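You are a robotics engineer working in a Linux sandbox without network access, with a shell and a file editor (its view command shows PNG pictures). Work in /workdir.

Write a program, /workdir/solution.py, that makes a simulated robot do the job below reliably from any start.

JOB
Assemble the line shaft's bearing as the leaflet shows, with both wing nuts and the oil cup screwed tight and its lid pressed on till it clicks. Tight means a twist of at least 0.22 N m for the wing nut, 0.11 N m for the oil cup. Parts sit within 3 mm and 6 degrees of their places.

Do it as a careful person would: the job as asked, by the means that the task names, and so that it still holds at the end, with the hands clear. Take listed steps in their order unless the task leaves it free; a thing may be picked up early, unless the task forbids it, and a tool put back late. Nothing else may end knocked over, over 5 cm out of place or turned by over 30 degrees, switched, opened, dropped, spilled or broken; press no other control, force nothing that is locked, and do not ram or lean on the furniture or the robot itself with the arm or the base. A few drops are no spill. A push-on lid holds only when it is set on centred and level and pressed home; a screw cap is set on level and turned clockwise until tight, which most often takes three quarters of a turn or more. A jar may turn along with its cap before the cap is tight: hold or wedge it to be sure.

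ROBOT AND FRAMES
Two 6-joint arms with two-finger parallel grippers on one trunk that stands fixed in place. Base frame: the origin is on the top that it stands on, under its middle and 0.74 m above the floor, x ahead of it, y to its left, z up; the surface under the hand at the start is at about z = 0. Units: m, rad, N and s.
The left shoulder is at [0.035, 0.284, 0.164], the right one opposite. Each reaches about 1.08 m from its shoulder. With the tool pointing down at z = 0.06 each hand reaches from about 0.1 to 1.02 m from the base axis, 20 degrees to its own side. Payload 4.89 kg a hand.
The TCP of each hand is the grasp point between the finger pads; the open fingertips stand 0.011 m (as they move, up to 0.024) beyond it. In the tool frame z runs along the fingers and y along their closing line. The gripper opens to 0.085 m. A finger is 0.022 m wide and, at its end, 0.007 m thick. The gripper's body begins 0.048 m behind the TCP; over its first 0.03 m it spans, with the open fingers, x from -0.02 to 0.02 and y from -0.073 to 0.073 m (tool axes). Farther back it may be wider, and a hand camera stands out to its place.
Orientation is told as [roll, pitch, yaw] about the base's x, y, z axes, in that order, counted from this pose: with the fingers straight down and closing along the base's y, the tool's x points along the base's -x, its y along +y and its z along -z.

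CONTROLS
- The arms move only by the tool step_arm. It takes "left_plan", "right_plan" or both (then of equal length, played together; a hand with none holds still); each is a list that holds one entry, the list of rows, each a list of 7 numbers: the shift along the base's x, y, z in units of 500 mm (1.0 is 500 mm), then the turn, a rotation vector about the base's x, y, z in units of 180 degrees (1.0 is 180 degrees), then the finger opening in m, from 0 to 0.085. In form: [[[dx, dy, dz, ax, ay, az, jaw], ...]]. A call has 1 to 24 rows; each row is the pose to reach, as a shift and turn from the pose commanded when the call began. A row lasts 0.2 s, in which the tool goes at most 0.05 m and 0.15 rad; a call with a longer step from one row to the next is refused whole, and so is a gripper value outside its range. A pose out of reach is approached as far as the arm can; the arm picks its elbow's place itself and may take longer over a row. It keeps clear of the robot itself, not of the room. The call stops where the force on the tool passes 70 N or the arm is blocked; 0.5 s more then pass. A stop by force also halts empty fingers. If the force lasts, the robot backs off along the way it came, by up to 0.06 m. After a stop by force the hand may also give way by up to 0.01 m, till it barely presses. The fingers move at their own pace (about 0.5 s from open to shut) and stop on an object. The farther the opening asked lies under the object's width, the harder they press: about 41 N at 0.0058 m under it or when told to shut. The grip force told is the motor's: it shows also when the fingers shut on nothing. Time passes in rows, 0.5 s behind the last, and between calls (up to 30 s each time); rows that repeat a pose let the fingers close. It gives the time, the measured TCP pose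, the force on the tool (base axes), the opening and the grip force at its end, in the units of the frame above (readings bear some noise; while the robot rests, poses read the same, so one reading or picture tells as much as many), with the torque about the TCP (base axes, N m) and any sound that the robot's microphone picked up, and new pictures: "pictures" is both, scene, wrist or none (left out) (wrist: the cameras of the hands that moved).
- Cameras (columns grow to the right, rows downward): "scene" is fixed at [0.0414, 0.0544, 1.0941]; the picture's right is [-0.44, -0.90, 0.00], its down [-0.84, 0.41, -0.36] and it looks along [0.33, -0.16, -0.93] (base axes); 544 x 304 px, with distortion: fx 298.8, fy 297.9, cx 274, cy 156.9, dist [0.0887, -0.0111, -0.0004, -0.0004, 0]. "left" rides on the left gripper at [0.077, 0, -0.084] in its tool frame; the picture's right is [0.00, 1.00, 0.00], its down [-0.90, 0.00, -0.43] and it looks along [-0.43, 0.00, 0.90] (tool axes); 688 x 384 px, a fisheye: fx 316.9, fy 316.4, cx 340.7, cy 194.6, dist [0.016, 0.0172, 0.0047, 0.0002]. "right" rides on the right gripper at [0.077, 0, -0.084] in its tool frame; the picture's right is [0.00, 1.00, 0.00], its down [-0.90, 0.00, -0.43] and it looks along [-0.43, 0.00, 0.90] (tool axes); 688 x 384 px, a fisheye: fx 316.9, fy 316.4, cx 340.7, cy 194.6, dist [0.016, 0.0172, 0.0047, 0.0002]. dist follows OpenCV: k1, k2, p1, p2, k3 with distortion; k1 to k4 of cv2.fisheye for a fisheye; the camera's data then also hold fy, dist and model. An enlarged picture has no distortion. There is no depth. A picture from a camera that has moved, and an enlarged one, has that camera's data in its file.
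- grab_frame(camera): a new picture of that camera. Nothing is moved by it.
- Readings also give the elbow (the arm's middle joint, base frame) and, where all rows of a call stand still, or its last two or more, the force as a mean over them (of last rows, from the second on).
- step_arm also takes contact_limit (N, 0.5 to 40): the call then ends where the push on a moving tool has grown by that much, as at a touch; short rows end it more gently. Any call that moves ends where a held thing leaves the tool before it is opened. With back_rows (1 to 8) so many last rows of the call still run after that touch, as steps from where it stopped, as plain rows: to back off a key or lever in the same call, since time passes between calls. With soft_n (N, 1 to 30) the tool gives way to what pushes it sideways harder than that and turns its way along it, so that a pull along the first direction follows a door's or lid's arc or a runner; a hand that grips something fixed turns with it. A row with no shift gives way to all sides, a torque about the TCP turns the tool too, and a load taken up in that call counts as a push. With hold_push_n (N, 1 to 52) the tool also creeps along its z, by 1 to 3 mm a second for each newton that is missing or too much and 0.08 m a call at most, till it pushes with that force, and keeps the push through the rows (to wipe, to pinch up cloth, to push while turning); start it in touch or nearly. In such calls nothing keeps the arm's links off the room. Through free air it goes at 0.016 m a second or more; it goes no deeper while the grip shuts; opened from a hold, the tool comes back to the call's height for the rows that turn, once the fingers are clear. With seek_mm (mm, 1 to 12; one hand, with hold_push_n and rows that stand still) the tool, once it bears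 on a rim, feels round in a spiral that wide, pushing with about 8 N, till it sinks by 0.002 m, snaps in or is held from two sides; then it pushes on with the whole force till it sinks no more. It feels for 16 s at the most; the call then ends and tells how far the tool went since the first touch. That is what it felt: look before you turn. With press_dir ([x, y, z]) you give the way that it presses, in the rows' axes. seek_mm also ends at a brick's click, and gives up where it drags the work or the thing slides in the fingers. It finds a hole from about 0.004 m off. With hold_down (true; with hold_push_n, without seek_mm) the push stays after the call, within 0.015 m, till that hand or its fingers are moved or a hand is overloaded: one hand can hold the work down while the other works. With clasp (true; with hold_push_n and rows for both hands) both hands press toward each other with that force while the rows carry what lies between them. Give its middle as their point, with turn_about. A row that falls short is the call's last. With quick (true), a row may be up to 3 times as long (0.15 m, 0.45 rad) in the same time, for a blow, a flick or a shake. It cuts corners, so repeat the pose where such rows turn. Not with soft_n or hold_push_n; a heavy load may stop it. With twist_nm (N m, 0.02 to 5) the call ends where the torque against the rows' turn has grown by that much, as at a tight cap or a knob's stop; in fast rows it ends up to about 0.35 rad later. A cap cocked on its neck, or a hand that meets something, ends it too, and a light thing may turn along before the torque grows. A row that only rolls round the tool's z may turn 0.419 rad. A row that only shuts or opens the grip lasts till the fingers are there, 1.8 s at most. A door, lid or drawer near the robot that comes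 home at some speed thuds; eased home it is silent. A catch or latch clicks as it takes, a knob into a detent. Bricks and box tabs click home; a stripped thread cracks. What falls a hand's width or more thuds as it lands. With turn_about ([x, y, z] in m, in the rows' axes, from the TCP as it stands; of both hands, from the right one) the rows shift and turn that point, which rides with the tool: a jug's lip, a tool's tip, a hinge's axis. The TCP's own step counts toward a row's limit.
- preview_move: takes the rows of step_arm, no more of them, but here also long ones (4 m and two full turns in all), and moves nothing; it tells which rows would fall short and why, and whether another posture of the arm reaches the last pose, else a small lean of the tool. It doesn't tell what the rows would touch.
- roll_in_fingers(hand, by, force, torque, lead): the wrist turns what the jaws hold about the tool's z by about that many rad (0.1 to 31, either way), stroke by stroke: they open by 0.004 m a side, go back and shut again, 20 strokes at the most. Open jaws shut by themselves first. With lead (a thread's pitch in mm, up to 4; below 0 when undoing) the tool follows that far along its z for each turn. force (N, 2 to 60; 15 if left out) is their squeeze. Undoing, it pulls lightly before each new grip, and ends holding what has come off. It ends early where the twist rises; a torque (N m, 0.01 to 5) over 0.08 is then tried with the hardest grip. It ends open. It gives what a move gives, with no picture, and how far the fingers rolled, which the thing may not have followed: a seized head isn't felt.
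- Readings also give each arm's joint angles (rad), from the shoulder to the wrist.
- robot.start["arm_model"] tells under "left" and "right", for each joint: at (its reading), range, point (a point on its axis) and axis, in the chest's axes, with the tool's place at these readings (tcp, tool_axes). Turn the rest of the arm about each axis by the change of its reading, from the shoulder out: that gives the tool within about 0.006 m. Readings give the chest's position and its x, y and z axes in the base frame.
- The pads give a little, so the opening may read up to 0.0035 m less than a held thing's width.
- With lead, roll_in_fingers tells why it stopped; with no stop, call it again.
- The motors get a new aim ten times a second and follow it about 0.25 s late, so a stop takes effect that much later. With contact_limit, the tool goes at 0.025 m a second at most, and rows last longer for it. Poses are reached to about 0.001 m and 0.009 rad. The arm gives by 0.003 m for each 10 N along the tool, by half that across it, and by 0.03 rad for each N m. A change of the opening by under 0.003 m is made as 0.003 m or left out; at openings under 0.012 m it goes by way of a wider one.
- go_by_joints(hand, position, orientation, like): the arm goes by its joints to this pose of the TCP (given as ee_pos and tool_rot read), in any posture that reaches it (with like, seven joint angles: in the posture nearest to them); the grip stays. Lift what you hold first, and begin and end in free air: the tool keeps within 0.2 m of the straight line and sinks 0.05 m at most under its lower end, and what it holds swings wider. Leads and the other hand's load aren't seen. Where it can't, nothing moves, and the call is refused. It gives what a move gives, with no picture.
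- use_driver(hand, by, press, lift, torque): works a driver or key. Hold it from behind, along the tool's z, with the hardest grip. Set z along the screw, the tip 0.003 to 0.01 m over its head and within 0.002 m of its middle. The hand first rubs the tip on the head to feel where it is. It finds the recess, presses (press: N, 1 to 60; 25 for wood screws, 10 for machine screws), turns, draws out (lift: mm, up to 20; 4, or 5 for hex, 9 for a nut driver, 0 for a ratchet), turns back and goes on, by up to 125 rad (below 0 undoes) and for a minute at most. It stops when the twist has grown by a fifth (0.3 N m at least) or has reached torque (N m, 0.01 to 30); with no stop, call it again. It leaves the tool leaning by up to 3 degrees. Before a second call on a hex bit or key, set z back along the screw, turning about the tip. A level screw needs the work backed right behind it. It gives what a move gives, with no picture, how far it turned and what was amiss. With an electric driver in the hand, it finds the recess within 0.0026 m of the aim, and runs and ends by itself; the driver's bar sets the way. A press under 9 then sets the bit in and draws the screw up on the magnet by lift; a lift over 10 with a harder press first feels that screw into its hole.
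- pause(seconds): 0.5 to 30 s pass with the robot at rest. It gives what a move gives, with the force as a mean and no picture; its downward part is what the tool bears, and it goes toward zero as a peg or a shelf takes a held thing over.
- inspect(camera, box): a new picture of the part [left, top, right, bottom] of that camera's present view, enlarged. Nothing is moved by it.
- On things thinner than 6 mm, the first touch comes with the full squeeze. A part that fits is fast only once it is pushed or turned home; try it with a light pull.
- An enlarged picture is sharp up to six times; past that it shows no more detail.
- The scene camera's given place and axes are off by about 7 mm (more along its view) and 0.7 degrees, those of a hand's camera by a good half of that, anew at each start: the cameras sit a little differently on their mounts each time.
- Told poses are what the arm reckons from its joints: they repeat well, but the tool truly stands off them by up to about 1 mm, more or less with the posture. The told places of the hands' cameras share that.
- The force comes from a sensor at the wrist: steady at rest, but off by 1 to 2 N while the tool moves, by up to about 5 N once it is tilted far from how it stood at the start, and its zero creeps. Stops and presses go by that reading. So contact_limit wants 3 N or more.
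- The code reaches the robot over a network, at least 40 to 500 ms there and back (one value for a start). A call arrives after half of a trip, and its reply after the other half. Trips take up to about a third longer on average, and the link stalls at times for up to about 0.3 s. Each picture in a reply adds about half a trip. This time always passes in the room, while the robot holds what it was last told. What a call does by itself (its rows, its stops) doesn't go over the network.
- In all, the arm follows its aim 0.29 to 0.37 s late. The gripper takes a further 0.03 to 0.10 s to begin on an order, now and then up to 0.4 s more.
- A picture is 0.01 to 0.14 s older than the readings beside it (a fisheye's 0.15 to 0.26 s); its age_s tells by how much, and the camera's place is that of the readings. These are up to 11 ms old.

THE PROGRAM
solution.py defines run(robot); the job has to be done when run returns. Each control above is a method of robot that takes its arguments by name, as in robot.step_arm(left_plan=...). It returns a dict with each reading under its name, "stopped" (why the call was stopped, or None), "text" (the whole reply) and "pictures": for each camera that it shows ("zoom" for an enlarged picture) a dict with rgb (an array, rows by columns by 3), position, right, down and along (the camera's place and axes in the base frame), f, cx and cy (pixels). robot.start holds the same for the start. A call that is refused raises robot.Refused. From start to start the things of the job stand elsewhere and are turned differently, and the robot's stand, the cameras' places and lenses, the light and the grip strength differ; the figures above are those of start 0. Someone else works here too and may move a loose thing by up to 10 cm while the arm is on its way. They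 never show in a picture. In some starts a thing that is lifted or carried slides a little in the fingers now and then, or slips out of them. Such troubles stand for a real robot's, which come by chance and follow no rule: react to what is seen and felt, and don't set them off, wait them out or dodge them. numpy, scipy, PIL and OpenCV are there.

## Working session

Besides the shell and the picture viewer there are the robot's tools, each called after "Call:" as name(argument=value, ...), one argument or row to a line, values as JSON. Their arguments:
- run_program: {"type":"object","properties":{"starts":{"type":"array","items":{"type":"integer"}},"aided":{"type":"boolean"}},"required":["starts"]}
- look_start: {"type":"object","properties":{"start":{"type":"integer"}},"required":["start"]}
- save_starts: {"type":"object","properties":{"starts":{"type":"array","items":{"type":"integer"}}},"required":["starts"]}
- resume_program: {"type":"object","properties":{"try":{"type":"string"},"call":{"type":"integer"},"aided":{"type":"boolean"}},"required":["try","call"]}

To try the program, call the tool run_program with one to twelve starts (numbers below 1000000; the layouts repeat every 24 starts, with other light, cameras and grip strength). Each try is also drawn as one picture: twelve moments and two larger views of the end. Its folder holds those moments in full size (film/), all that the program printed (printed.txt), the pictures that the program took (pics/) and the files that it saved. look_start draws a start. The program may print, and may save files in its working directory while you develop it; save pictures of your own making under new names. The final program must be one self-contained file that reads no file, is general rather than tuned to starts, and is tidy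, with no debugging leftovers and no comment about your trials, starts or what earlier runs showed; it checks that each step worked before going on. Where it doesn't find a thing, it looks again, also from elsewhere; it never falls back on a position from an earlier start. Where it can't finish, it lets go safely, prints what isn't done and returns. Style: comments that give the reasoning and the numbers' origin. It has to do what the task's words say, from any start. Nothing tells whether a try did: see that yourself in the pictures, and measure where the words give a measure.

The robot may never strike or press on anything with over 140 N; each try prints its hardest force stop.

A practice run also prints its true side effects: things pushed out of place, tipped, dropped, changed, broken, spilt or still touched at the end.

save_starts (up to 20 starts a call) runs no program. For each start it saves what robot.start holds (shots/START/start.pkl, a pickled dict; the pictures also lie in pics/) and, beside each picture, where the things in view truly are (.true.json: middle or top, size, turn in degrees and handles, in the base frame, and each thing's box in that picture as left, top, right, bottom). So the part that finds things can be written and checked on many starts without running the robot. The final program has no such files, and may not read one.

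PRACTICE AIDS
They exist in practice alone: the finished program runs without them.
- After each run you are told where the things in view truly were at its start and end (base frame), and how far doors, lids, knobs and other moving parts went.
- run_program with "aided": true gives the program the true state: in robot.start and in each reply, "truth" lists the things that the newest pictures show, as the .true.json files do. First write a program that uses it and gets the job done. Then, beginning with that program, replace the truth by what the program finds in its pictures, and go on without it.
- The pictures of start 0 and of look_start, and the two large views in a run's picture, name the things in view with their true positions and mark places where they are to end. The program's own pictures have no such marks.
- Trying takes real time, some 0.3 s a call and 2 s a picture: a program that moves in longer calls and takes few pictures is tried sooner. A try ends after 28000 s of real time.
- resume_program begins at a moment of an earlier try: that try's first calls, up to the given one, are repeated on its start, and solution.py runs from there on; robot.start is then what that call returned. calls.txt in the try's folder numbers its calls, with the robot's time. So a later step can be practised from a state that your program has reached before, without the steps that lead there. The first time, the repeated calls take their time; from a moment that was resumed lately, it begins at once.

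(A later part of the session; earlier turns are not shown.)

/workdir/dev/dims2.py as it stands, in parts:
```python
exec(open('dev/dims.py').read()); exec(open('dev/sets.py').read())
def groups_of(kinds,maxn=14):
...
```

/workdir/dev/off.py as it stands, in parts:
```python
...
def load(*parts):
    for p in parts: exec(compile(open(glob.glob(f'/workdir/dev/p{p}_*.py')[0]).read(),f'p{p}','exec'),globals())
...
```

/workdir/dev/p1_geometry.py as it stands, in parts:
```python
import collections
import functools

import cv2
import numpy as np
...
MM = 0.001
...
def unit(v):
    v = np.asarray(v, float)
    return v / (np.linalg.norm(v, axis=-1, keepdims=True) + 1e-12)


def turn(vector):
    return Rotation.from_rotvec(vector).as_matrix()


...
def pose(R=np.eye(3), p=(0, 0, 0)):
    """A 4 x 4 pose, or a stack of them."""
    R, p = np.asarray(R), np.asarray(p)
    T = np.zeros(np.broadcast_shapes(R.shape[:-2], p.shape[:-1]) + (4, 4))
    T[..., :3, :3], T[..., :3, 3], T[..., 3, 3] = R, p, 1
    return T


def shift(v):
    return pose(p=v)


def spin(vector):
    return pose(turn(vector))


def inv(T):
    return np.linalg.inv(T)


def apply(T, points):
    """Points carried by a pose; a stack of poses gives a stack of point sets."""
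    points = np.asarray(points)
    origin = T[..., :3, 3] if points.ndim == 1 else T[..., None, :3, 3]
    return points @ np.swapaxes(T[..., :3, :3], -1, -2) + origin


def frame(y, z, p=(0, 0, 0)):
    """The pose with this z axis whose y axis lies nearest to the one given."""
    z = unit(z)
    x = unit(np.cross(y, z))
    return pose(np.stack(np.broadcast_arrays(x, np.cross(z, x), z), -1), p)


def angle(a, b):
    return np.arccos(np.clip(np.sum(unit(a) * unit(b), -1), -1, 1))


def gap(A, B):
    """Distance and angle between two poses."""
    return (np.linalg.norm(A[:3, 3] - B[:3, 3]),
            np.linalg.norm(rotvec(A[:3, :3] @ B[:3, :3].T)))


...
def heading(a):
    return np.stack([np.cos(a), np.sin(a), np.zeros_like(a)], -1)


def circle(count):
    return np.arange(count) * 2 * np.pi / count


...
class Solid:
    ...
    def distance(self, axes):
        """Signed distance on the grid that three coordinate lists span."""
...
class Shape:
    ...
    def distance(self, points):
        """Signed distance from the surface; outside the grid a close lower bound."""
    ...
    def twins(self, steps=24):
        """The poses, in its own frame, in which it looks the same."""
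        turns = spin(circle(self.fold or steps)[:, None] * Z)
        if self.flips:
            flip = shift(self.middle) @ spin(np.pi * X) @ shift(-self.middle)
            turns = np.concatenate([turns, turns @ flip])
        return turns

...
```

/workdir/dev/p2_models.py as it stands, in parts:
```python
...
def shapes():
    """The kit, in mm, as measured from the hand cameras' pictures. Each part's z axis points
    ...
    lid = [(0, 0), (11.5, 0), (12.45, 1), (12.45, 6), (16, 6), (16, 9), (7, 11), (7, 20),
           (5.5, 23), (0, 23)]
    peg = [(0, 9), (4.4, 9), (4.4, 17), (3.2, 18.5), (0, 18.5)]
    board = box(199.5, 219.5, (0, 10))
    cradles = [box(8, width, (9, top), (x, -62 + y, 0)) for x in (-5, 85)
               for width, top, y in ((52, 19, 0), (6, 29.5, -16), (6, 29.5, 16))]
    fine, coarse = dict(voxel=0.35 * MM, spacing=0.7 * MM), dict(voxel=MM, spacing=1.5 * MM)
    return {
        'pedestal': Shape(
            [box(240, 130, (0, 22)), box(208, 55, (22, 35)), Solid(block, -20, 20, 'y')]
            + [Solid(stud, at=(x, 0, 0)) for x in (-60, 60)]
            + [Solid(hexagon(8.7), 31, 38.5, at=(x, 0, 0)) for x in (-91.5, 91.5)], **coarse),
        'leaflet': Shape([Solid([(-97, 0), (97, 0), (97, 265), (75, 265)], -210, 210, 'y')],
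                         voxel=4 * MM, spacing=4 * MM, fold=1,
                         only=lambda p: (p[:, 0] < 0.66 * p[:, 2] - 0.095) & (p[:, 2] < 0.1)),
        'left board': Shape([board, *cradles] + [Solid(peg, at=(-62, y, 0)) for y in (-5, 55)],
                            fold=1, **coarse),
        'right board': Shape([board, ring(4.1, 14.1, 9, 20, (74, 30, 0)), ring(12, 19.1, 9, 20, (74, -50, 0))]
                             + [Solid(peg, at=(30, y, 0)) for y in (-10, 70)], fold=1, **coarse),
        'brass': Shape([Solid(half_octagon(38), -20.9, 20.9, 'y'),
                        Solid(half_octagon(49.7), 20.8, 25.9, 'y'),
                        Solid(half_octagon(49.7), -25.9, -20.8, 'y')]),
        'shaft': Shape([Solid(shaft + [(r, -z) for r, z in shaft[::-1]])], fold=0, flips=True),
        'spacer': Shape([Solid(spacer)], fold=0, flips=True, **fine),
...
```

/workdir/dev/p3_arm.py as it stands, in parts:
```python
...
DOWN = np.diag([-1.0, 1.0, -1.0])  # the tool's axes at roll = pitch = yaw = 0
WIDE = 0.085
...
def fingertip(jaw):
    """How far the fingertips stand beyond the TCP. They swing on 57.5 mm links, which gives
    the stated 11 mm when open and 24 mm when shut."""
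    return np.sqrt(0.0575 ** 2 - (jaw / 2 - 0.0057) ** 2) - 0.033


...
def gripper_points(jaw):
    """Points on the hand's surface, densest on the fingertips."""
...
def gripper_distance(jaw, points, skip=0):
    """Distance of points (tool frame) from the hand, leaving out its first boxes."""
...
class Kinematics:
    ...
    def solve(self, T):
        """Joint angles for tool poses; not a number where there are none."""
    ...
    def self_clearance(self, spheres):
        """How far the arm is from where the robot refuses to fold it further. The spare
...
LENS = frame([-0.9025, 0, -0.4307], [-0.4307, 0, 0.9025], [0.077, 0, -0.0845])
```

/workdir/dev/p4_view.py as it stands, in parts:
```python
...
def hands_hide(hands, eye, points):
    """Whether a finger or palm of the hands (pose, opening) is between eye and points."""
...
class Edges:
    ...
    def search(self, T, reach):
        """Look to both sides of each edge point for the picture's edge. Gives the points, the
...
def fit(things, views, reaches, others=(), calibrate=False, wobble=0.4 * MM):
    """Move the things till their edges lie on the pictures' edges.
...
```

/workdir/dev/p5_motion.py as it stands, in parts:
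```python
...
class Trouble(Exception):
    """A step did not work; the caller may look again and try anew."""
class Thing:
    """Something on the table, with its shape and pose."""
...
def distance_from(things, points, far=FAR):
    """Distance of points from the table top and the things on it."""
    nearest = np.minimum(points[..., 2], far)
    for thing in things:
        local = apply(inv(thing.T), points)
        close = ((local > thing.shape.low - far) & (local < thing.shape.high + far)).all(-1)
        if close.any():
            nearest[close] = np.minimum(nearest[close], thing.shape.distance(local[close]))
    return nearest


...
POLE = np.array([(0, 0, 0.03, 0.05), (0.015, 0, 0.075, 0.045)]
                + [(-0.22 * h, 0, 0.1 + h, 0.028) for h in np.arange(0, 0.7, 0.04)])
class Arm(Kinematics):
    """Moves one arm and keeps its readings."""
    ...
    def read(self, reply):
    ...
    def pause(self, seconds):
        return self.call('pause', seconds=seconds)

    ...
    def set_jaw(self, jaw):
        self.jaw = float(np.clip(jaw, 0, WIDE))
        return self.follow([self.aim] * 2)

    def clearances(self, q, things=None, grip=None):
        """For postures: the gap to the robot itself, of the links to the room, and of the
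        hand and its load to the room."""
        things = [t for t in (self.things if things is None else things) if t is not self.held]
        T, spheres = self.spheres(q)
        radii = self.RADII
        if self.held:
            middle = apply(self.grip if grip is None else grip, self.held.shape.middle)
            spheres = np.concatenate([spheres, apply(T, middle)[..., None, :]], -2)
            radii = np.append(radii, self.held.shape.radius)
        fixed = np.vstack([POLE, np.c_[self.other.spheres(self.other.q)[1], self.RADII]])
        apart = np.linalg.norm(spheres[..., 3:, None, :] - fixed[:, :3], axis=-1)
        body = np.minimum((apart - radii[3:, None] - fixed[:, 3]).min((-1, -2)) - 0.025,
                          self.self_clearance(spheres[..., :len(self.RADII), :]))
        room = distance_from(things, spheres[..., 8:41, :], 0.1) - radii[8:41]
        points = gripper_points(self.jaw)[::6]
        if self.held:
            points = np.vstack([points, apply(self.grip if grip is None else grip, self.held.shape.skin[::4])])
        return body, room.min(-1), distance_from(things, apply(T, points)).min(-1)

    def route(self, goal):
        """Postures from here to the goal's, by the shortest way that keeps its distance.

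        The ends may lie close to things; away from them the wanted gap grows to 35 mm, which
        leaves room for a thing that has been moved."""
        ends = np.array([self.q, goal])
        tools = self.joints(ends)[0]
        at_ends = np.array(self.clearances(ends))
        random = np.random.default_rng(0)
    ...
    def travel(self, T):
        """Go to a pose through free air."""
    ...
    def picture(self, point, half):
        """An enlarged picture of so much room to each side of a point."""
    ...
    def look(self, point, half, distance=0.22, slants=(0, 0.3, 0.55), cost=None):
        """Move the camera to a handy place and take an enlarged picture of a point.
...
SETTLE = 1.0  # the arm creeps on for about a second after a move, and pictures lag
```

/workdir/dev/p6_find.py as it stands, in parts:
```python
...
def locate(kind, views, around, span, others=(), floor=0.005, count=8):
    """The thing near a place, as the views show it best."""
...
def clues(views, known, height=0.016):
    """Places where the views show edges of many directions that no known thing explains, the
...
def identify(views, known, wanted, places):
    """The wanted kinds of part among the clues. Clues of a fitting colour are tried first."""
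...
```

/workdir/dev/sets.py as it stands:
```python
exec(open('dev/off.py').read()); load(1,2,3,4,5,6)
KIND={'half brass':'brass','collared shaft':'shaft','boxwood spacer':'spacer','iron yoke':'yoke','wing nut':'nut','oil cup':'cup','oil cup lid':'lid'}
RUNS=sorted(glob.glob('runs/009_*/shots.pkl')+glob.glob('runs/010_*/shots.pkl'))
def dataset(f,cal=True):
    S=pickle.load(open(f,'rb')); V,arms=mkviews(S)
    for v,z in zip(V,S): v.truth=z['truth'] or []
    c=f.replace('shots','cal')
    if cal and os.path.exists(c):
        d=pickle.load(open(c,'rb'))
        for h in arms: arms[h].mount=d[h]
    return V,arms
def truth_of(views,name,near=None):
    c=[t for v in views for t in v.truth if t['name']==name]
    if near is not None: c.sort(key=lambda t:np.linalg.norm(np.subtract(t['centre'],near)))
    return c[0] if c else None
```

```bash
cd /workdir && cat > dev/p7_grasp.py <<'E'


# ----------------------------------------------------------- choosing a grasp

def stretch(a, b):
    """Points on a line in a part's x-z plane, in mm."""
    return np.linspace((a[0], 0, a[1]), (b[0], 0, b[1]), 9) * MM


def cross_patch(half, low, high):
    return np.vstack([stretch((-half, (low + high) / 2), (half, (low + high) / 2)), stretch((0, low), (0, high))])


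# Where the pads can take each part: the directions of closing (degrees round its z axis from
# its y axis), the width there in mm, and the patch that should lie between the pads.
PINCHES = {
    'brass': [([0], 51.8, cross_patch(7, -23, -14)), ([90], 38, cross_patch(8, -7, -1))],
    'shaft': [([0], 25, stretch((0, -9), (0, 9)))],
    'spacer': [([0], 26, stretch((0, 1), (0, 11)))],
    'yoke': [(range(0, 180, 15), 28, stretch((0, 24), (0, 38))), ([0], 39.4, cross_patch(9, 10, 20))],
    'nut': [([0], 19, stretch((0, 3), (0, 11))), ([90], 43.8, stretch((0, 12.5), (0, 21)))],
    'cup': [(range(0, 60, 15), 29.8, stretch((0, 19), (0, 37)))],
    'lid': [([0], 14, stretch((0, 13), (0, 20)))],
}
PAD_HALF = 0.011


class Grasps:
    """The ways to hold a kind of part. tools[twin, way, variant] is the tool's pose in the
    part's frame: a way is a pinch and a slant of the fingers, and its variants differ in
    where on the pads the part lies."""

    def __init__(self, kind):
        shape = shapes()[kind]
        beyond, aside = (a.ravel() * MM for a in np.meshgrid(np.arange(0, 12.1, 1.5), [0, -4, 4, -7, 7]))
        tools, widths, costs, axial = [], [], [], []
        for directions, width, patch in PINCHES[kind]:
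            width, middle = width * MM, patch.mean(0)
            for direction, slant in itertools.product(np.radians(directions), circle(24)):
                facing = spin(direction * Z) @ shift(middle) @ spin(slant * Y) @ pose(DOWN)
                T = facing @ shift(np.c_[aside, 0 * aside, beyond - fingertip(width)])
                on_pad = apply(inv(T) @ spin(direction * Z), patch)
                inside = np.minimum(fingertip(width) - on_pad[..., 2], PAD_HALF + MM - np.abs(on_pad[..., 0]))
                cover = np.clip((inside - MM) / (3 * MM), 0, 1).mean(1)
                # Only the pads may touch the part, and only where they are meant to.
                skin = apply(inv(T), shape.skin)
                free = ((gripper_distance(width, skin, skip=4).min(1) > 2 * MM)
                        & (shape.distance(apply(T, pad_points(width, 7))).min(1) > -1.1 * MM))
                cost = np.where(free & (cover > 0.35), 2 * (1 - cover) + 30 * np.abs(aside) + 10 * beyond, np.inf)
                if np.isfinite(cost).any():
                    tools.append(T), widths.append(width), costs.append(cost)
                    axial.append((slant == 0) & (aside == 0) & (width < 0.035))
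        self.tools = shape.twins()[:, None, None] @ np.array(tools)
        self.width, self.cost, self.axial = np.array(widths), np.array(costs), np.array(axial)


grasps = functools.cache(Grasps)


@functools.cache
def pad_points(jaw, across=3):
    """Points on the ends of the two pads."""
    x, y, z = np.meshgrid(np.linspace(-PAD_HALF, PAD_HALF, across), [0, 0.007], np.linspace(0, 0.02, across))
    one = np.c_[x.ravel(), y.ravel() + jaw / 2, fingertip(jaw) - z.ravel()]
    return np.vstack([one, one * (1, -1, 1)])


def hand_gap(tool, jaw, things):
    """The least distance of the hand from the table and the things."""
    least = distance_from(things, apply(tool, gripper_points(jaw)), 0.01).min()
    for thing in things:
        if thing.distance(tool[:3, 3]) < 0.15:
            least = min(least, gripper_distance(jaw, apply(inv(tool) @ thing.T, thing.shape.skin)).min())
    return least


def back(tool, by):
    return tool @ shift(-by * Z)


def tightness(room):
    """The cost of passing so close to something. The arm's own error is about 1 mm."""
    return np.where(room > 0.4 * MM, np.maximum(0, 1 - room / (4 * MM)) ** 2, np.inf)


def rate_roughly(arm, kind, T, things, spare):
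    """The cost of every grasp on a part at this pose, by reach, slant and room for the pads."""
    table = grasps(kind)
    tools = T @ table.tools
    tilt = angle(tools[:, :, 0, :3, 2], -Z)
    cost = np.where((tilt < 1.25)[..., None], table.cost + 1.2 * tilt[..., None] ** 2, np.inf)
    q = arm.solve(tools[:, :, 0])
    with np.errstate(invalid='ignore'):
        body = np.nan_to_num(arm.self_clearance(arm.spheres(q)[1]), nan=-1)
    cost += np.where(body > -0.01, 40 * np.maximum(0, 0.025 - body), np.inf)[..., None]
    for width in set(table.width):
        k = np.isfinite(cost) & (table.width == width)[:, None]
        if k.any():
            points = np.vstack([pad_points(width), pad_points(width + 2 * spare)])
            cost[k] += tightness(distance_from(things, apply(tools[k], points), 0.005).min(1))
    return cost


def rate_closely(arm, tool, width, spare, things, part):
    """The cost of coming in along the fingers with so much spare opening a side, and shutting."""
    way = np.array([back(tool, by) for by in (0, 0.012, 0.025, STAND_OFF)])
    q = arm.solve(way)
    if np.isnan(q).any():
        return np.inf
    body, links, _ = arm.clearances(q, things, alone=True)
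    if body.min() < -0.01 or links.min() < 0.008:
        return np.inf
    jaw = min(WIDE, width + 2 * spare)
    room = min([hand_gap(tool, width, things)] + [hand_gap(T, jaw, things + [part]) for T in way])
    return float(tightness(room)) + 40 * max(0, 0.025 - body.min())


STAND_OFF = 0.05  # the last stretch to a grasp is made straight, after a look from its start
SPARES = (0.006, 0.003)  # opening to spare at each side of a part: usually, and in a tight spot
RELEASE = 0.003

Pick = collections.namedtuple('Pick', 'cost arm grasp width spare way')


def best_ways(cost, count):
    """Indices of the cheapest grasps, one variant of each way."""
    variant, least = cost.argmin(-1), cost.min(-1)
    order = np.argsort(least, axis=None)[:count]
    return [(t, w, variant[t, w]) for t, w in zip(*np.unravel_index(order, least.shape)) if np.isfinite(least[t, w])]


def picks(arm, part, things, later=0.0, count=12, shun=()):
    """The best ways for an arm to pick a part up; 'later' is what each will cost afterwards."""
    table, things = grasps(part.kind), [t for t in things if t is not part]
    cost = rate_roughly(arm, part.kind, part.T, things, SPARES[1]) + later
    for tool in shun:
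        cost += 1.5 * np.exp(-np.square(part.T @ table.tools - tool)[..., :3, :3].sum((-1, -2)) / 0.3)
    found = []
    for index in best_ways(cost, 150):
        grasp, width = table.tools[index], table.width[index[1]]
        extra, spare = min((rate_closely(arm, part.T @ grasp, width, s, things, part), s) for s in SPARES)
        if np.isfinite(extra):
            found.append(Pick(cost[index] + extra, arm, grasp, width, spare, index[1]))
        if len(found) == count:
            break
    return sorted(found, key=lambda pick: pick.cost)


def hands_apart(giver, taker):
    """The least gap between two hands on one part, while one comes in and the other leaves."""
    least = np.inf
    for a, b in ((giver, taker), (taker, giver)):
        points = np.vstack([gripper_points(a.width + 2 * SPARES[1]) - by * Z for by in (0, 0.02)]
                           + [gripper_points(a.width)])
        least = min(least, gripper_distance(b.width, apply(inv(b.grasp) @ a.grasp, points[::2])).min())
    return least


def meeting(giver, taker, part, things):
    """The cost of the best pose in the air for a part to change hands in, and that pose. It is
    kept low, so that the part would not fall far."""
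    line = unit(giver.grasp[:3, 2] - taker.grasp[:3, 2])
    own = frame(taker.grasp[:3, 0] + 0.1 * taker.grasp[:3, 1], line, part.shape.middle)
    towards = -np.sign(giver.arm.base[1])
    lines = unit([(x, towards, z) for x in (-0.6, 0, 0.6) for z in (-0.4, 0, 0.4)])
    places = np.array(list(itertools.product((0.28, 0.36, 0.44), (-0.2, -0.1, 0, 0.1, 0.2), (0.14, 0.19, 0.26))))
    poses = shift(places)[:, None, None] @ frame(X, lines)[:, None] @ spin(circle(12)[:, None] * Z) @ inv(own)
    poses = poses.reshape(-1, 4, 4)
    q = [pick.arm.solve(back(poses @ pick.grasp, by)) for pick in (giver, taker) for by in (0, PARTING)]
    valid = ~np.isnan(q).any((0, 2))
    poses, q = poses[valid], np.array(q)[:, valid]
    cost = 4 * poses[:, 2, 3] + sum(0.5 * (a[:, 4] - np.pi / 2) ** 2 + 0.05 * np.abs(a[:, 5]) for a in q[::2])
    order = np.argsort(cost)[:900]
    for batch in np.array_split(order, len(order) // 30 + 1):
        good = np.ones(len(batch), bool)
        for pick, postures in zip((giver, giver, taker, taker), q[:, batch]):
            if good.any():
                body, links, hand = pick.arm.clearances(postures[good], things, alone=True)
                good[good] = (body > 0.02) & (links > 0.035) & (hand > 0.035)
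        a, b = (pick.arm.spheres(postures[batch])[1] for pick, postures in zip((giver, taker), q[::2]))
        apart = np.linalg.norm(a[:, :, None] - b[:, None], axis=-1) - Arm.RADII[:, None] - Arm.RADII
        apart[:, 36:, 36:] = np.inf  # the hands themselves are checked by their boxes
        for k in batch[good & (apart.min((1, 2)) > 0.04)]:
            return cost[k], poses[k]
    return np.inf, None


PARTING = 0.07  # how far a hand stands back from a part in the other hand
E
python - <<'E'
s=open('/workdir/dev/p1_geometry.py').read()
s=s.replace("import functools\n","import functools\nimport itertools\n")
open('/workdir/dev/p1_geometry.py','w').write(s)
s=open('/workdir/dev/p5_motion.py').read()
old=s[s.index("    def clearances(self"):s.index("    def route(self")]
new='''    def clearances(self, q, things=None, alone=False):
        """For postures: the gap to the robot itself, of the links to the room, and of the
        hand and its load to the room. 'alone' leaves out the other arm, which can make way."""
        things = [t for t in (self.things if things is None else things) if t is not self.held]
        T, spheres = self.spheres(q)
        radii, points = self.RADII, gripper_points(round(self.width, 3))[::6]
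        if self.held:
            middle = apply(self.grip, self.held.shape.middle)
            spheres = np.concatenate([spheres, apply(T, middle)[..., None, :]], -2)
            radii = np.append(radii, self.held.shape.radius)
            points = np.vstack([points, apply(self.grip, self.held.shape.skin[::4])])
        other = np.c_[self.other.spheres(self.other.q)[1], self.RADII]
        fixed = np.vstack([POLE, other[:3] if alone else other])
        apart = np.linalg.norm(spheres[..., 3:, None, :] - fixed[:, :3], axis=-1)
        body = np.minimum((apart - radii[3:, None] - fixed[:, 3]).min((-1, -2)) - 0.025,
                          self.self_clearance(spheres[..., :len(self.RADII), :]))
        room = distance_from(things, spheres[..., 8:41, :], 0.1) - radii[8:41]
        return body, room.min(-1), distance_from(things, apply(T, points)).min(-1)

'''
s=s.replace(old,new)
s=s.replace('''        nearest = np.minimum(points[..., 2], far)
    for thing in things:
''','XXX')
s=s.replace('''    nearest = np.minimum(points[..., 2], far)
    for thing in things:
        local = apply(inv(thing.T), points)
''','''    nearest = np.minimum(points[..., 2], far)
    low, high = (bound(points.reshape(-1, 3), 0, initial=start) for bound, start in ((np.min, 9), (np.max, -9)))
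    for thing in things:
        if np.linalg.norm(np.clip(thing.middle, low, high) - thing.middle) > thing.shape.radius + far:
            continue
        local = apply(inv(thing.T), points)
''')
open('/workdir/dev/p5_motion.py','w').write(s)
E
cat > dev/p8_job.py <<'E'


# -------------------------------------------------------------------- the job

class Step:
    """One part and where it goes: on which thing, at which pose (mm) in that thing's frame,
    and from how far above (mm) it has to come straight down."""

    def __init__(self, name, kind, on, place, hover, attitude=np.eye(3), short=0):
        self.name, self.kind, self.on = name, kind, on
        self.place, self.hover, self.short = pose(attitude, np.array(place) * MM), hover * MM, short * MM
        self.part = None

    @property
    def target(self):
        return self.on.part.T @ self.place


def leaflet_steps():
    """The leaflet's steps, in its order."""
    base = Step('pedestal', 'pedestal', None, (0, 0, 0), 0)
    yoke = Step('yoke', 'yoke', base, (0, 0, 77.2), 29)
    cup = Step('oil cup', 'cup', yoke, (0, 0, 32.3), 12)
    studs = (('first', -60), ('second', 60))
    return base, [
        Step('lower half brass', 'brass', base, (0, 0, 65), 25),
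        # The fingers must reach past the shaft's middle, which will lie level with the
        # brass's top. So it is let go just above its groove.
        Step('shaft', 'shaft', base, (0, 0, 64.8), 22, turn(np.pi / 2 * X), short=4.5),
        Step('upper half brass', 'brass', base, (0, 0, 65), 22, DOWN),
        *[Step(f'{nth} spacer', 'spacer', base, (x, 0, 65.2), 41) for nth, x in studs], yoke,
        *[Step(f'{nth} wing nut', 'nut', base, (x, 0, 89), 17) for nth, x in studs], cup,
        Step('lid', 'lid', cup, (0, 0, 32), 12)]


SCREWED = {'nut': 0.22, 'cup': 0.11}  # N m, from the task
FIRM = 0.007  # the jaws give their full force from 5.8 mm under a thing's width
FLAT = (1e-3, 1e-3, 0.2, 0.03, 0.03, 3e-4)  # the leeway of what stands flat on the table
CLEAR = 0.52  # the match of a part seen close up; a wrong pose or part gives less


class Fitter:
    def __init__(self, robot):
        self.things = []
        self.arms = left, right = [Arm(robot, name, self.things) for name in ('left', 'right')]
        left.other, right.other = right, left
        self.base, self.steps = leaflet_steps()
        self.shunned = []

    # ---- looking

    def park(self, arm):
        arm.travel(pose(DOWN, (0.33, np.sign(arm.base[1]) * 0.5, 0.33)))

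    def aim_camera(self, arm, eye, sight, yaw, at, half):
        """A picture from a set place, given for the left hand and mirrored for the right."""
        mirror = np.array([1, -arm.side, 1])
        arm.travel(frame(heading(np.array(yaw * mirror[1])), sight * mirror, eye) @ inv(LENS))
        arm.pause(SETTLE)
        return arm.picture(at, half)

    def overview(self, arm):
        """Wide pictures of the arm's half of the table, from above everything on it."""
        views = []
        for eye, at, yaw in (((0.28, 0.40), (0.30, 0.38), 0), ((0.40, 0.30), (0.33, 0.31), -1.57),
                             ((0.34, 0.04), (0.31, 0.06), -2.4), ((0.22, 0.12), (0.36, 0.12), 0.3)):
            eye, at, mirror = np.r_[eye, 0.42], np.r_[at, 0], (1, -arm.side, 1)
            views.append(self.aim_camera(arm, eye * mirror, at - eye, yaw, at * mirror, 1.0))
        return views

    def standing(self, kind, views, around, span):
        """A large thing that stands flat on the table."""
        found = [Thing(kind, T * [[1], [1], [1], [1]], FLAT) for T in search(kind, views, np.array(around), span, floor=0, count=3)]
        for thing in found:
            thing.T[2, 3] = 0
            fit([thing], views, np.array([20, 16, 12, 10, 8, 6, 4, 3, 3]) * MM)
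        best = max(found, key=lambda t: t.match)
        if best.match < 0.5:
            raise Trouble(f'the {kind} is not found')
        return best

    def survey(self):
        left, right = self.arms
        for arm in self.arms:
            arm.line(pose(DOWN, (min(0.45, arm.tool[0, 3]), arm.tool[1, 3], max(0.34, arm.tool[2, 3]))))
        wide, near = [], []
        for arm in self.arms:
            self.park(arm.other)
            views = self.overview(arm)
            if arm is left:
                self.base.part = self.standing('pedestal', views[2:], (0.3, 0), 0.22)
                self.things += [self.base.part, self.standing('leaflet', views, (0.56, 0), 0.24)]
            self.things.append(self.standing(arm.name + ' board', views, (0.3, -0.28 * arm.side), 0.2))
            middle = self.base.part.middle
            for sight, yaw in (((0.5, 0, -1), 0), ((0, 0, -1), 1.4), ((0, -0.8, -1), -1.57)):
                eye = middle - 0.28 * unit(sight) * (1, -arm.side, 1)
                with contextlib.suppress(Trouble):
                    near.append(self.aim_camera(arm, eye, unit(sight), yaw, middle, 0.135))
            wide += views
        fit([self.base.part], near, np.array([12, 10, 8, 6, 5, 4, 3, 3, 2, 2, 1.5, 1.5, 1.2, 1.2, 1.2]) * MM, calibrate=True)
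        fit(self.things[1:], wide, np.array([10, 8, 6, 4, 3, 3]) * MM)
        self.things += identify(wide, self.things, [s.kind for s in self.steps], self.open_places(clues(wide, self.things)))

    def open_places(self, places):
        feet = [(arm.base[:2], 0.085) for arm in self.arms] + [((0, 0), 0.11)]
        return [c for c in places if all(np.linalg.norm(c[0][:2] - at) > radius for at, radius in feet)]

    def others(self, thing):
        return [t for t in self.things if t is not thing]

    def loose(self, kind):
        mounted = [s.part for s in self.steps]
        return [t for t in self.things if t.kind == kind and t not in mounted]

    def examine(self, part):
        """Two close looks at a part that lies on the table, from different sides."""
        arm = min(self.arms, key=lambda a: np.linalg.norm(a.base - part.middle))
        self.park(arm.other)
        middle, half = part.middle, part.shape.radius + 0.02
        views = [arm.look(middle, half)]
        views.append(arm.look(middle, half, cost=lambda tools: 10.0 * (
            angle(apply(tools, LENS[:3, 3]) - middle, views[0].eye - middle) < 0.5)))
        seen = locate(part.kind, views, middle, 0.014, self.others(part))
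        if seen.match < CLEAR:
            self.things.remove(part)
            raise Trouble(f'the {part.kind} is not where it was seen')
        part.T = seen.T
        return views

    # ---- fetching

    def placing_costs(self, arm, step, part):
        """What each grasp would cost in setting the part in its place, turned the best way."""
        table = grasps(step.kind)
        cost = rate_roughly(arm, step.kind, shift(step.short * Z) @ step.target, self.others(part), RELEASE)
        if step.kind in SCREWED:
            cost = np.where(table.axial, cost, np.inf)
        return cost

    def placings(self, arm, step, part, grip, width):
        """Tool poses that set the part, held so, in its place; the best first."""
        tools = shift(step.short * Z) @ step.target @ part.shape.twins() @ inv(grip)
        ghost = Thing(step.kind, shift(step.short * Z) @ step.target)
        q = arm.solve(tools)
        # The camera should face away from the other arm, which watches from the far side.
        cost = np.nan_to_num(0.3 * np.abs(q[:, 5]) / np.pi + 0.4 * (1 + arm.side * tools[:, 1, 0]), nan=np.inf)
        found = []
        for k in np.argsort(cost):
            if np.isfinite(cost[k]) and len(found) < 3:
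                extra = rate_closely(arm, tools[k], width, RELEASE, self.others(part), ghost)
                if np.isfinite(extra) and not np.isnan(arm.solve(shift((step.hover + 0.03) * Z) @ tools[k])).any():
                    found.append((cost[k] + extra, tools[k]))
        return sorted(found, key=lambda f: f[0])

    def plan(self, step, part):
        """The pick, and if the part has to change hands the second grasp and where."""
        table, direct = grasps(step.kind), []
        placing = {arm: self.placing_costs(arm, step, part) for arm in self.arms}
        for arm in self.arms:
            later = placing[arm].min(0) - np.where(np.isfinite(table.cost), table.cost, 0)
            far = 3 * np.linalg.norm(arm.base - part.middle)
            for pick in picks(arm, part, self.things, later, 5, self.shunned):
                ways = self.placings(arm, step, part, inv(pick.grasp), pick.width)
                if ways:
                    direct.append((pick.cost + ways[0][0] + far, pick, None, None))
        if direct and min(d[0] for d in direct) < 6.5:
            return min(direct, key=lambda d: d[0])[1:]
        passed = []
        for arm in sorted(self.arms, key=lambda a: np.linalg.norm(a.base - part.middle)):
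            best = placing[arm.other].min(0)
            takers = [Pick(best[w, v], arm.other, T, table.width[w], SPARES[1], w)
                      for _, w, v in best_ways(best[None], 5) for T in table.tools[:, w, v]]
            pairs = []
            for giver in picks(arm, part, self.things, 0.0, 16, self.shunned):
                for taker in takers:
                    spread = angle(giver.grasp[:3, 2], taker.grasp[:3, 2])
                    if spread > 1.4 and (room := hands_apart(giver, taker)) > 1.5 * MM:
                        pairs.append((giver.cost + taker.cost + tightness(room) + 0.5 * (spread - 2.2) ** 2, giver, taker))
            for cost, giver, taker in sorted(pairs, key=lambda p: p[0])[:12]:
                extra, where = meeting(giver, taker, part, self.others(part))
                if where is not None:
                    passed.append((cost + extra + 2, giver, taker, where))
                if len(passed) == 3:
                    break
            if passed:
                break
        if not direct + passed:
            raise Trouble(f'no way to grasp the {part.kind}')
        return min(direct + passed, key=lambda d: d[0])[1:]

    def shut_on(self, pick, part):
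        arm = pick.arm
        arm.set_jaw(pick.width - FIRM)
        arm.pause(0.5)
        if not -0.0045 < arm.width - pick.width < 0.003:
            arm.set_jaw(pick.width + 2 * pick.spare)
            arm.line(back(arm.aim, STAND_OFF))
            raise Trouble(f'the fingers shut to {arm.width:.4f} m on the {part.kind}')
        arm.held, arm.grip, arm.span = part, inv(pick.grasp), pick.width

    def pick_up(self, pick, part, views):
        arm = pick.arm
        self.park(arm.other)
        self.shunned.append(part.T @ pick.grasp)
        arm.jaw = WIDE
        arm.travel(back(part.T @ pick.grasp, STAND_OFF))
        arm.pause(SETTLE)
        # A last look, in case it was moved meanwhile.
        view, before = arm.picture(part.middle, part.shape.radius + 0.015), part.T
        check = Thing(part.kind, part.T, (0.02,) * 3 + (0.001,) * 3)
        fit([check], [view], [2 * MM, 1.5 * MM, MM], self.others(part))
        if check.match < 0.4:
            raise Trouble(f'the {part.kind} has moved')
        fit([part], views + [view], [1.5 * MM, 1.2 * MM, MM], self.others(part))
        tool = shift(part.middle - apply(before, part.shape.middle)) @ before @ pick.grasp
        arm.set_jaw(pick.width + 2 * pick.spare)
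        arm.line(back(tool, 0.025))
        arm.line(tool, 0.003, contact_limit=6)
        if gap(arm.aim, tool)[0] > 0.002:
            arm.line(back(arm.aim, STAND_OFF))
            raise Trouble(f'the fingers met something on the way to the {part.kind}')
        self.shut_on(pick, part)
        self.carry(arm, shift(0.04 * Z) @ arm.aim, 0.008)

    def carry(self, arm, T, step):
        reply = arm.line(T, step)
        if reply['stopped']:
            raise Trouble(reply['stopped'])

    def gauge(self, arm, views, mates=()):
        """Measure how the part lies in the hand. It may have turned about the pads or slid."""
        part, tried = arm.held, []
        pad = shift((fingertip(arm.span) - 0.006) * Z)
        for swing, deeper in ((0, 0), (0.15, 0), (-0.15, 0), (0, 0.004), (0, -0.004), (0.35, 0), (-0.35, 0)):
            guess = Thing(part.kind, arm.tool @ pad @ pose(turn(swing * Y), deeper * Z) @ inv(pad) @ arm.grip)
            fit([guess], views, np.array([4, 3, 2.5, 2, 1.5, 1.2]) * MM, self.others(part))
            tried.append(guess)
            if guess.match > 0.72:
                break
        best = max(tried, key=lambda t: t.match)
        part.T = best.T
        fit([part, *mates], views, np.array([2.5, 2, 1.5, 1.2, 0.9, 0.9]) * MM, self.things)
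        if part.match < 0.45:
            raise Trouble(f'the {part.kind} is not seen in the hand')
        arm.grip = inv(arm.tool) @ part.T

    def hand_over(self, giver, taker, where):
        a, b, part = giver.arm, taker.arm, giver.arm.held
        a.travel(where @ giver.grasp)
        b.jaw = WIDE
        b.travel(back(where @ taker.grasp, PARTING))
        b.pause(SETTLE)
        self.gauge(a, [arm.picture(part.middle, part.shape.radius + 0.015) for arm in (a, b)])
        a.line(where @ inv(a.grip))
        b.set_jaw(taker.width + 2 * SPARES[0])
        b.line(back(part.T @ taker.grasp, 0.03), 0.01)
        b.pause(SETTLE)
        self.gauge(a, [arm.picture(part.middle, part.shape.radius + 0.015) for arm in (a, b)])
        tool = part.T @ taker.grasp
        b.line(back(tool, 0.025), 0.01)
        b.line(tool, 0.003, contact_limit=6)
        if gap(b.aim, tool)[0] > 0.002:
            b.line(back(b.aim, PARTING))
            raise Trouble('the hands met')
        self.shut_on(taker, part)
        a.held = None
        a.set_jaw(giver.width + 2 * SPARES[0])
        a.line(back(a.aim, PARTING), 0.01)

    def fetch(self, step):
        """Bring a part for this step into a hand, held so that it can be mounted."""
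        parts = self.loose(step.kind)
        if not parts:
            raise Trouble(f'no {step.kind} is known')
        part = min(parts, key=lambda t: angle(t.T[:3, 2], step.target[:3, 2]) * (not t.shape.flips))
        views = self.examine(part)
        pick, taker, where = self.plan(step, part)
        self.pick_up(pick, part, views)
        if taker:
            self.hand_over(pick, taker, where)
        return (taker or pick).arm

    # ---- mounting

    def watch(self, arm, point, half):
        """A picture by the other arm, from the side that the working hand's camera can't see."""
        part, own = arm.held, unit(apply(arm.tool, LENS[:3, 3]) - point)
        skin = apply(part.T, part.shape.skin[::4])

        def cost(tools):
            eyes = apply(tools, LENS[:3, 3])
            hidden = [hands_hide([(arm.tool, arm.width)], eye, skin).mean() for eye in eyes]
            return 1.5 * np.abs(unit(eyes - point) @ own) + 2 * np.array(hidden)
        return arm.other.look(point, half, 0.25, (0.8, 1.0, 1.2), cost)

    def line_up(self, arm, step):
        """Hold the part just over its place. Each camera sees part and place in one picture,
        so the arms' own errors drop out."""
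        part = arm.held
        ways = self.placings(arm, step, part, arm.grip, arm.span)
        if not ways:
            raise Trouble(f'the {step.name} can not be set in as it is held')
        twin = inv(shift(step.short * Z) @ step.target) @ ways[0][1] @ arm.grip
        self.park(arm.other)
        arm.travel(shift((step.hover + 0.012) * Z) @ step.target @ twin @ inv(arm.grip))
        half = max(part.shape.radius + 0.02, 0.05)
        for n in range(4):
            point = (part.middle + apply(step.target, part.shape.middle)) / 2
            if n:
                arm.pause(SETTLE)
            views = [arm.other.picture(point, half) if n else self.watch(arm, point, half), arm.picture(point, half)]
            self.gauge(arm, views, [step.on.part])
            tool = shift(step.hover * Z) @ step.target @ twin @ inv(arm.grip)
            off = part.shape.apart(part.T, tool @ arm.grip) if False else gap(arm.tool, tool)
            # The aim is moved by what is missing, as the arm stands a little off its aim.
            self.carry(arm, tool @ inv(arm.tool) @ arm.aim, 0.005)
            if off[0] < 0.5 * MM and off[1] < 0.015:
                break
        return half

    def lower(self, arm, by, limit=5):
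        """Go down so far, or till the part bears. Gives how far it went."""
        start = arm.tool[2, 3]
        arm.line(shift(-by * Z) @ arm.aim, 0.002, contact_limit=limit)
        return start - arm.tool[2, 3]

    def let_go(self, arm):
        arm.held = None
        arm.set_jaw(arm.span + 2 * RELEASE)
        arm.line(back(arm.aim, STAND_OFF), 0.01)

    def set_in(self, arm, step):
        went = self.lower(arm, step.hover - step.short + 0.002)
        print('   went', went, 'of', step.hover - step.short, arm.force)
        self.let_go(arm)

    def mount(self, step):
        self.shunned = []
        arm = self.fetch(step)
        part = arm.held
        half = self.line_up(arm, step)
        self.set_in(arm, step)
        step.part = part
        arm.pause(SETTLE)
        part.T = step.target
        views = [a.picture(part.middle, half) for a in self.arms]
        fit([part], views, np.array([5, 4, 3, 2, 1.5, 1.2, 1, 1, 1]) * MM, self.things)
        print('   placed', step.name, part.match, (part.middle - apply(step.target, part.shape.middle)) * 1000, part.shape.apart(part.T, step.target))
E
sed -i 's/^import functools$/import contextlib\nimport functools/' dev/p1_geometry.py
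cat > dev/fake.py <<'E'
exec(open('dev/sets.py').read()); load(7,8)
def world(f):
    d=pickle.load(open(f.replace('shots','cal'),'rb')); start=pickle.load(open('shots/0/start.pkl','rb'))
    F=Fitter(NS(start=start)); F.base.part=Thing('pedestal',d['ped'],FLAT); F.things+=[F.base.part]+[Thing(k,T) for k,T in d['big'].items()]+[Thing(p[0],p[2]) for p in d['parts']]
    lb=d['big']['left board']; F.things.append(Thing('brass',lb@pose(DOWN@turn(np.pi/2*Z),(0.035,0.002,0.01))))
    return F
E
cat > tmp/a.py <<'E'
exec(open('dev/fake.py').read())
t0=time.time()
for k in PINCHES: g=grasps(k); print(k,g.tools.shape,np.isfinite(g.cost).sum(),(g.axial&np.isfinite(g.cost)).sum(),round(time.time()-t0,1))
for f in RUNS[:int(sys.argv[1])]:
    F=world(f); print(f)
    for step in F.steps:
        parts=F.loose(step.kind)
        if not parts: print('  none',step.name); step.part=Thing(step.kind,step.target); F.things.append(step.part); continue
        part=min(parts,key=lambda t: angle(t.T[:3,2],step.target[:3,2])*(not t.shape.flips)); t0=time.time()
        try:
            p,t,w=F.plan(step,part); T=part.T@p.grasp
            s=f'{p.arm.name} w{p.width*1000:.0f} sp{p.spare*1000:.0f} cost{p.cost:.1f} tilt{np.degrees(angle(T[:3,2],-Z)):.0f}'
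            if t: s+=f' -> w{t.width*1000:.0f} at {np.round(w[:3,3],2)} spread{np.degrees(angle(p.grasp[:3,2],t.grasp[:3,2])):.0f}'
            q=t or p; ways=F.placings(q.arm,step,part,inv(q.grasp),q.width); s+=f' place {[round(float(c),1) for c,_ in ways]} tilt{np.degrees(angle(ways[0][1][:3,2],-Z)):.0f}' if ways else ' NOPLACE'
        except Trouble as e: s=str(e).upper()
        print(f'  {step.name:17s} {np.round(part.middle,3)} t{np.degrees(angle(part.T[:3,2],Z)):.0f} {s} ({time.time()-t0:.1f}s)')
        part.T=step.target; step.part=part
E
python tmp/a.py 3
```

```text
brass (2, 48, 45, 4, 4) 1540 0 2.4
shaft (48, 18, 45, 4, 4) 474 0 2.6
spacer (48, 24, 45, 4, 4) 902 8 3.1
yoke (2, 186, 45, 4, 4) 3759 84 5.0
nut (2, 48, 45, 4, 4) 1788 8 5.5
cup (6, 96, 45, 4, 4) 3696 36 7.3
lid (24, 15, 45, 4, 4) 114 4 7.8
runs/009_start108/shots.pkl
  lower half brass  [0.459 0.414 0.017] t45 left w52 sp3 cost1.0 tilt30 place [0.3, 0.9] tilt15 (0.6s)
  shaft             [0.386 0.269 0.031] t90 left w25 sp6 cost1.2 tilt1 place [0.7, 1.5] tilt0 (6.7s)
  upper half brass  [0.379 0.333 0.022] t180 left w38 sp3 cost2.6 tilt0 place [0.8, 1.6] tilt0 (0.5s)
  first spacer      [0.217 0.26  0.007] t0 left w26 sp6 cost1.8 tilt15 place [0.3, 0.3, 0.3] tilt15 (3.3s)
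  second spacer     [0.222 0.407 0.007] t1 left w26 sp6 cost2.2 tilt30 place [0.3, 0.3, 0.3] tilt30 (3.3s)
  yoke              [ 0.225 -0.124  0.028] t6 NO WAY TO GRASP THE YOKE (3.9s)
  first wing nut    [ 0.328 -0.142  0.018] t112 right w44 sp3 cost1.4 tilt7 -> w19 at [ 0.28 -0.21  0.13] spread105 place [0.4, 1.0] tilt0 (1.4s)
  second wing nut   [ 0.264 -0.243  0.017] t112 right w44 sp3 cost1.6 tilt8 -> w19 at [ 0.29 -0.21  0.13] spread120 place [0.4, 0.9] tilt0 (0.9s)
  oil cup           [ 0.468 -0.239  0.015] t58 NO WAY TO GRASP THE CUP (2.4s)
  lid               [ 0.216 -0.213  0.014] t10 NO WAY TO GRASP THE LID (12.4s)
runs/009_start109/shots.pkl
  lower half brass  [0.201 0.458 0.018] t12 left w52 sp3 cost3.8 tilt33 place [0.2, 1.1] tilt30 (0.3s)
  shaft             [0.335 0.196 0.018] t90 left w25 sp6 cost1.2 tilt5 place [1.0, 1.2] tilt0 (6.4s)
  upper half brass  [0.315 0.336 0.022] t180 left w38 sp3 cost2.8 tilt0 place [1.1, 1.3] tilt0 (0.6s)
  first spacer      [0.172 0.251 0.013] t32 left w26 sp3 cost2.4 tilt23 place [0.2, 0.2, 0.2] tilt30 (3.3s)
  second spacer     [0.398 0.424 0.007] t0 left w26 sp6 cost1.0 tilt0 place [0.1, 0.2, 0.2] tilt0 (3.2s)
  yoke              [ 0.235 -0.259  0.029] t0 NO WAY TO GRASP THE YOKE (3.0s)
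  first wing nut    [ 0.36  -0.092  0.01 ] t94 NO WAY TO GRASP THE NUT (0.2s)
  second wing nut   [ 0.3   -0.338  0.012] t135 right w44 sp3 cost1.6 tilt15 -> w19 at [ 0.28 -0.21  0.13] spread150 place [0.2, 1.1] tilt0 (0.9s)
  oil cup           [ 0.46  -0.283  0.015] t90 right w30 sp6 cost0.2 tilt15 -> w30 at [0.43 0.19 0.12] spread105 place [0.1, 0.3, 0.4] tilt0 (3.1s)
  lid               [ 0.287 -0.152  0.022] t0 NO WAY TO GRASP THE LID (13.2s)
runs/010_start101/shots.pkl
  lower half brass  [0.188 0.299 0.012] t0 right w52 sp3 cost1.1 tilt0 place [0.5, 0.7] tilt0 (1.0s)
  shaft             [0.396 0.274 0.024] t81 left w25 sp6 cost1.2 tilt10 place [0.6, 1.6] tilt0 (6.7s)
  upper half brass  [0.325 0.175 0.022] t180 left w38 sp3 cost2.6 tilt0 place [0.7, 1.7] tilt0 (0.8s)
  first spacer      [0.303 0.079 0.018] t0 left w26 sp6 cost1.0 tilt0 place [0.1, 0.1, 0.1] tilt0 (4.9s)
  second spacer     [0.222 0.094 0.018] t0 left w26 sp6 cost1.0 tilt0 place [0.1, 0.1, 0.1] tilt0 (5.0s)
  yoke              [ 0.222 -0.378  0.029] t0 NO WAY TO GRASP THE YOKE (5.0s)
  first wing nut    [ 0.291 -0.491  0.008] t112 right w44 sp3 cost2.6 tilt7 -> w19 at [0.27 0.19 0.13] spread105 place [0.7, 0.7] tilt0 (0.4s)
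  second wing nut   [ 0.364 -0.451  0.017] t113 right w44 sp3 cost1.8 tilt8 -> w19 at [0.27 0.19 0.13] spread105 place [0.6, 0.7] tilt0 (0.7s)
  oil cup           [ 0.248 -0.234  0.015] t58 right w30 sp6 cost0.6 tilt32 -> w30 at [ 0.29 -0.21  0.13] spread90 place [0.1, 0.3, 0.4] tilt0 (2.4s)
  lid               [ 0.379 -0.262  0.022] t0 NO WAY TO GRASP THE LID (12.1s)
```

```bash
cd /workdir && cat > tmp/b.py <<'E'
exec(open('dev/fake.py').read())
F=world(RUNS[1])
for step in F.steps:
    parts=F.loose(step.kind); part=min(parts,key=lambda t: angle(t.T[:3,2],step.target[:3,2])*(not t.shape.flips))
    if step.kind in('yoke','lid') or step.name=='first wing nut':
        arm=F.arms[1]; pc=F.placing_costs(arm,step,part); print(step.name,np.isfinite(pc).sum(),pc.min())
        rr=rate_roughly(arm,part.kind,part.T,F.others(part),0.003); print(' rough',np.isfinite(rr).sum(),rr.min())
        P=picks(arm,part,F.things); print(' picks',[(round(p.cost,1),p.width) for p in P])
        for i in best_ways(rr,3):
            g=grasps(part.kind); tool=part.T@g.tools[i]; w=g.width[i[1]]; print('  ',i,w,hand_gap(tool,w,F.others(part)),[hand_gap(back(tool,b),w+0.006,[part]) for b in (0,0.012)],arm.clearances(arm.solve(tool)[None],F.others(part),True))
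    part.T=step.target; step.part=part
E
python tmp/b.py
```

```text
yoke 4484 0.1420384268887745
 rough 3309 0.2614118049597288
 picks [(np.float64(0.3), np.float64(0.0394)), (np.float64(0.3), np.float64(0.0394)), (np.float64(1.5), np.float64(0.028)), (np.float64(1.5), np.float64(0.028)), (np.float64(1.5), np.float64(0.028)), (np.float64(1.5), np.float64(0.028)), (np.float64(1.5), np.float64(0.028)), (np.float64(1.5), np.float64(0.028)), (np.float64(1.5), np.float64(0.028)), (np.float64(1.5), np.float64(0.028)), (np.float64(1.5), np.float64(0.028)), (np.float64(1.5), np.float64(0.028))]
   (np.int64(0), np.int64(167), np.int64(5)) 0.0394 0.004236150532960892 [np.float64(0.0030000000001797786), np.float64(0.0030000000001797786)] (array([0.03003851]), array([0.042]), array([0.01940719]))
   (np.int64(1), np.int64(185), np.int64(5)) 0.0394 0.004236150532960892 [np.float64(0.003000000000179803), np.float64(0.003000000000179803)] (array([0.04649295]), array([0.042]), array([0.01941537]))
   (np.int64(1), np.int64(114), np.int64(7)) 0.028 0.01 [np.float64(0.0003190837320428408), np.float64(0.0031043649651110172)] (array([0.01013884]), array([0.042]), array([0.03246291]))
first wing nut 8 0.7411819558846714
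 rough 0 inf
 picks []
lid 1648 0.2174087972591449
 rough 1541 0.21745159151498633
 picks [(np.float64(0.7), np.float64(0.014)), (np.float64(0.7), np.float64(0.014)), (np.float64(0.7), np.float64(0.014)), (np.float64(0.7), np.float64(0.014)), (np.float64(0.7), np.float64(0.014)), (np.float64(0.7), np.float64(0.014)), (np.float64(0.7), np.float64(0.014)), (np.float64(0.7), np.float64(0.014)), (np.float64(0.7), np.float64(0.014)), (np.float64(0.7), np.float64(0.014)), (np.float64(0.7), np.float64(0.014)), (np.float64(0.7), np.float64(0.014))]
   (np.int64(0), np.int64(0), np.int64(4)) 0.014 0.007567528635263443 [np.float64(0.00035200934507884085), np.float64(0.004016577758692711)] (array([0.09942648]), array([0.042]), array([0.02597049]))
   (np.int64(3), np.int64(0), np.int64(4)) 0.014 0.008038925006985664 [np.float64(0.00033874186362369197), np.float64(0.004061215091496706)] (array([0.09942648]), array([0.042]), array([0.02592723]))
   (np.int64(20), np.int64(0), np.int64(4)) 0.014 0.006633383687585592 [np.float64(0.00033861819341411345), np.float64(0.0039294836417899815)] (array([0.09942648]), array([0.042]), array([0.02511678]))
```

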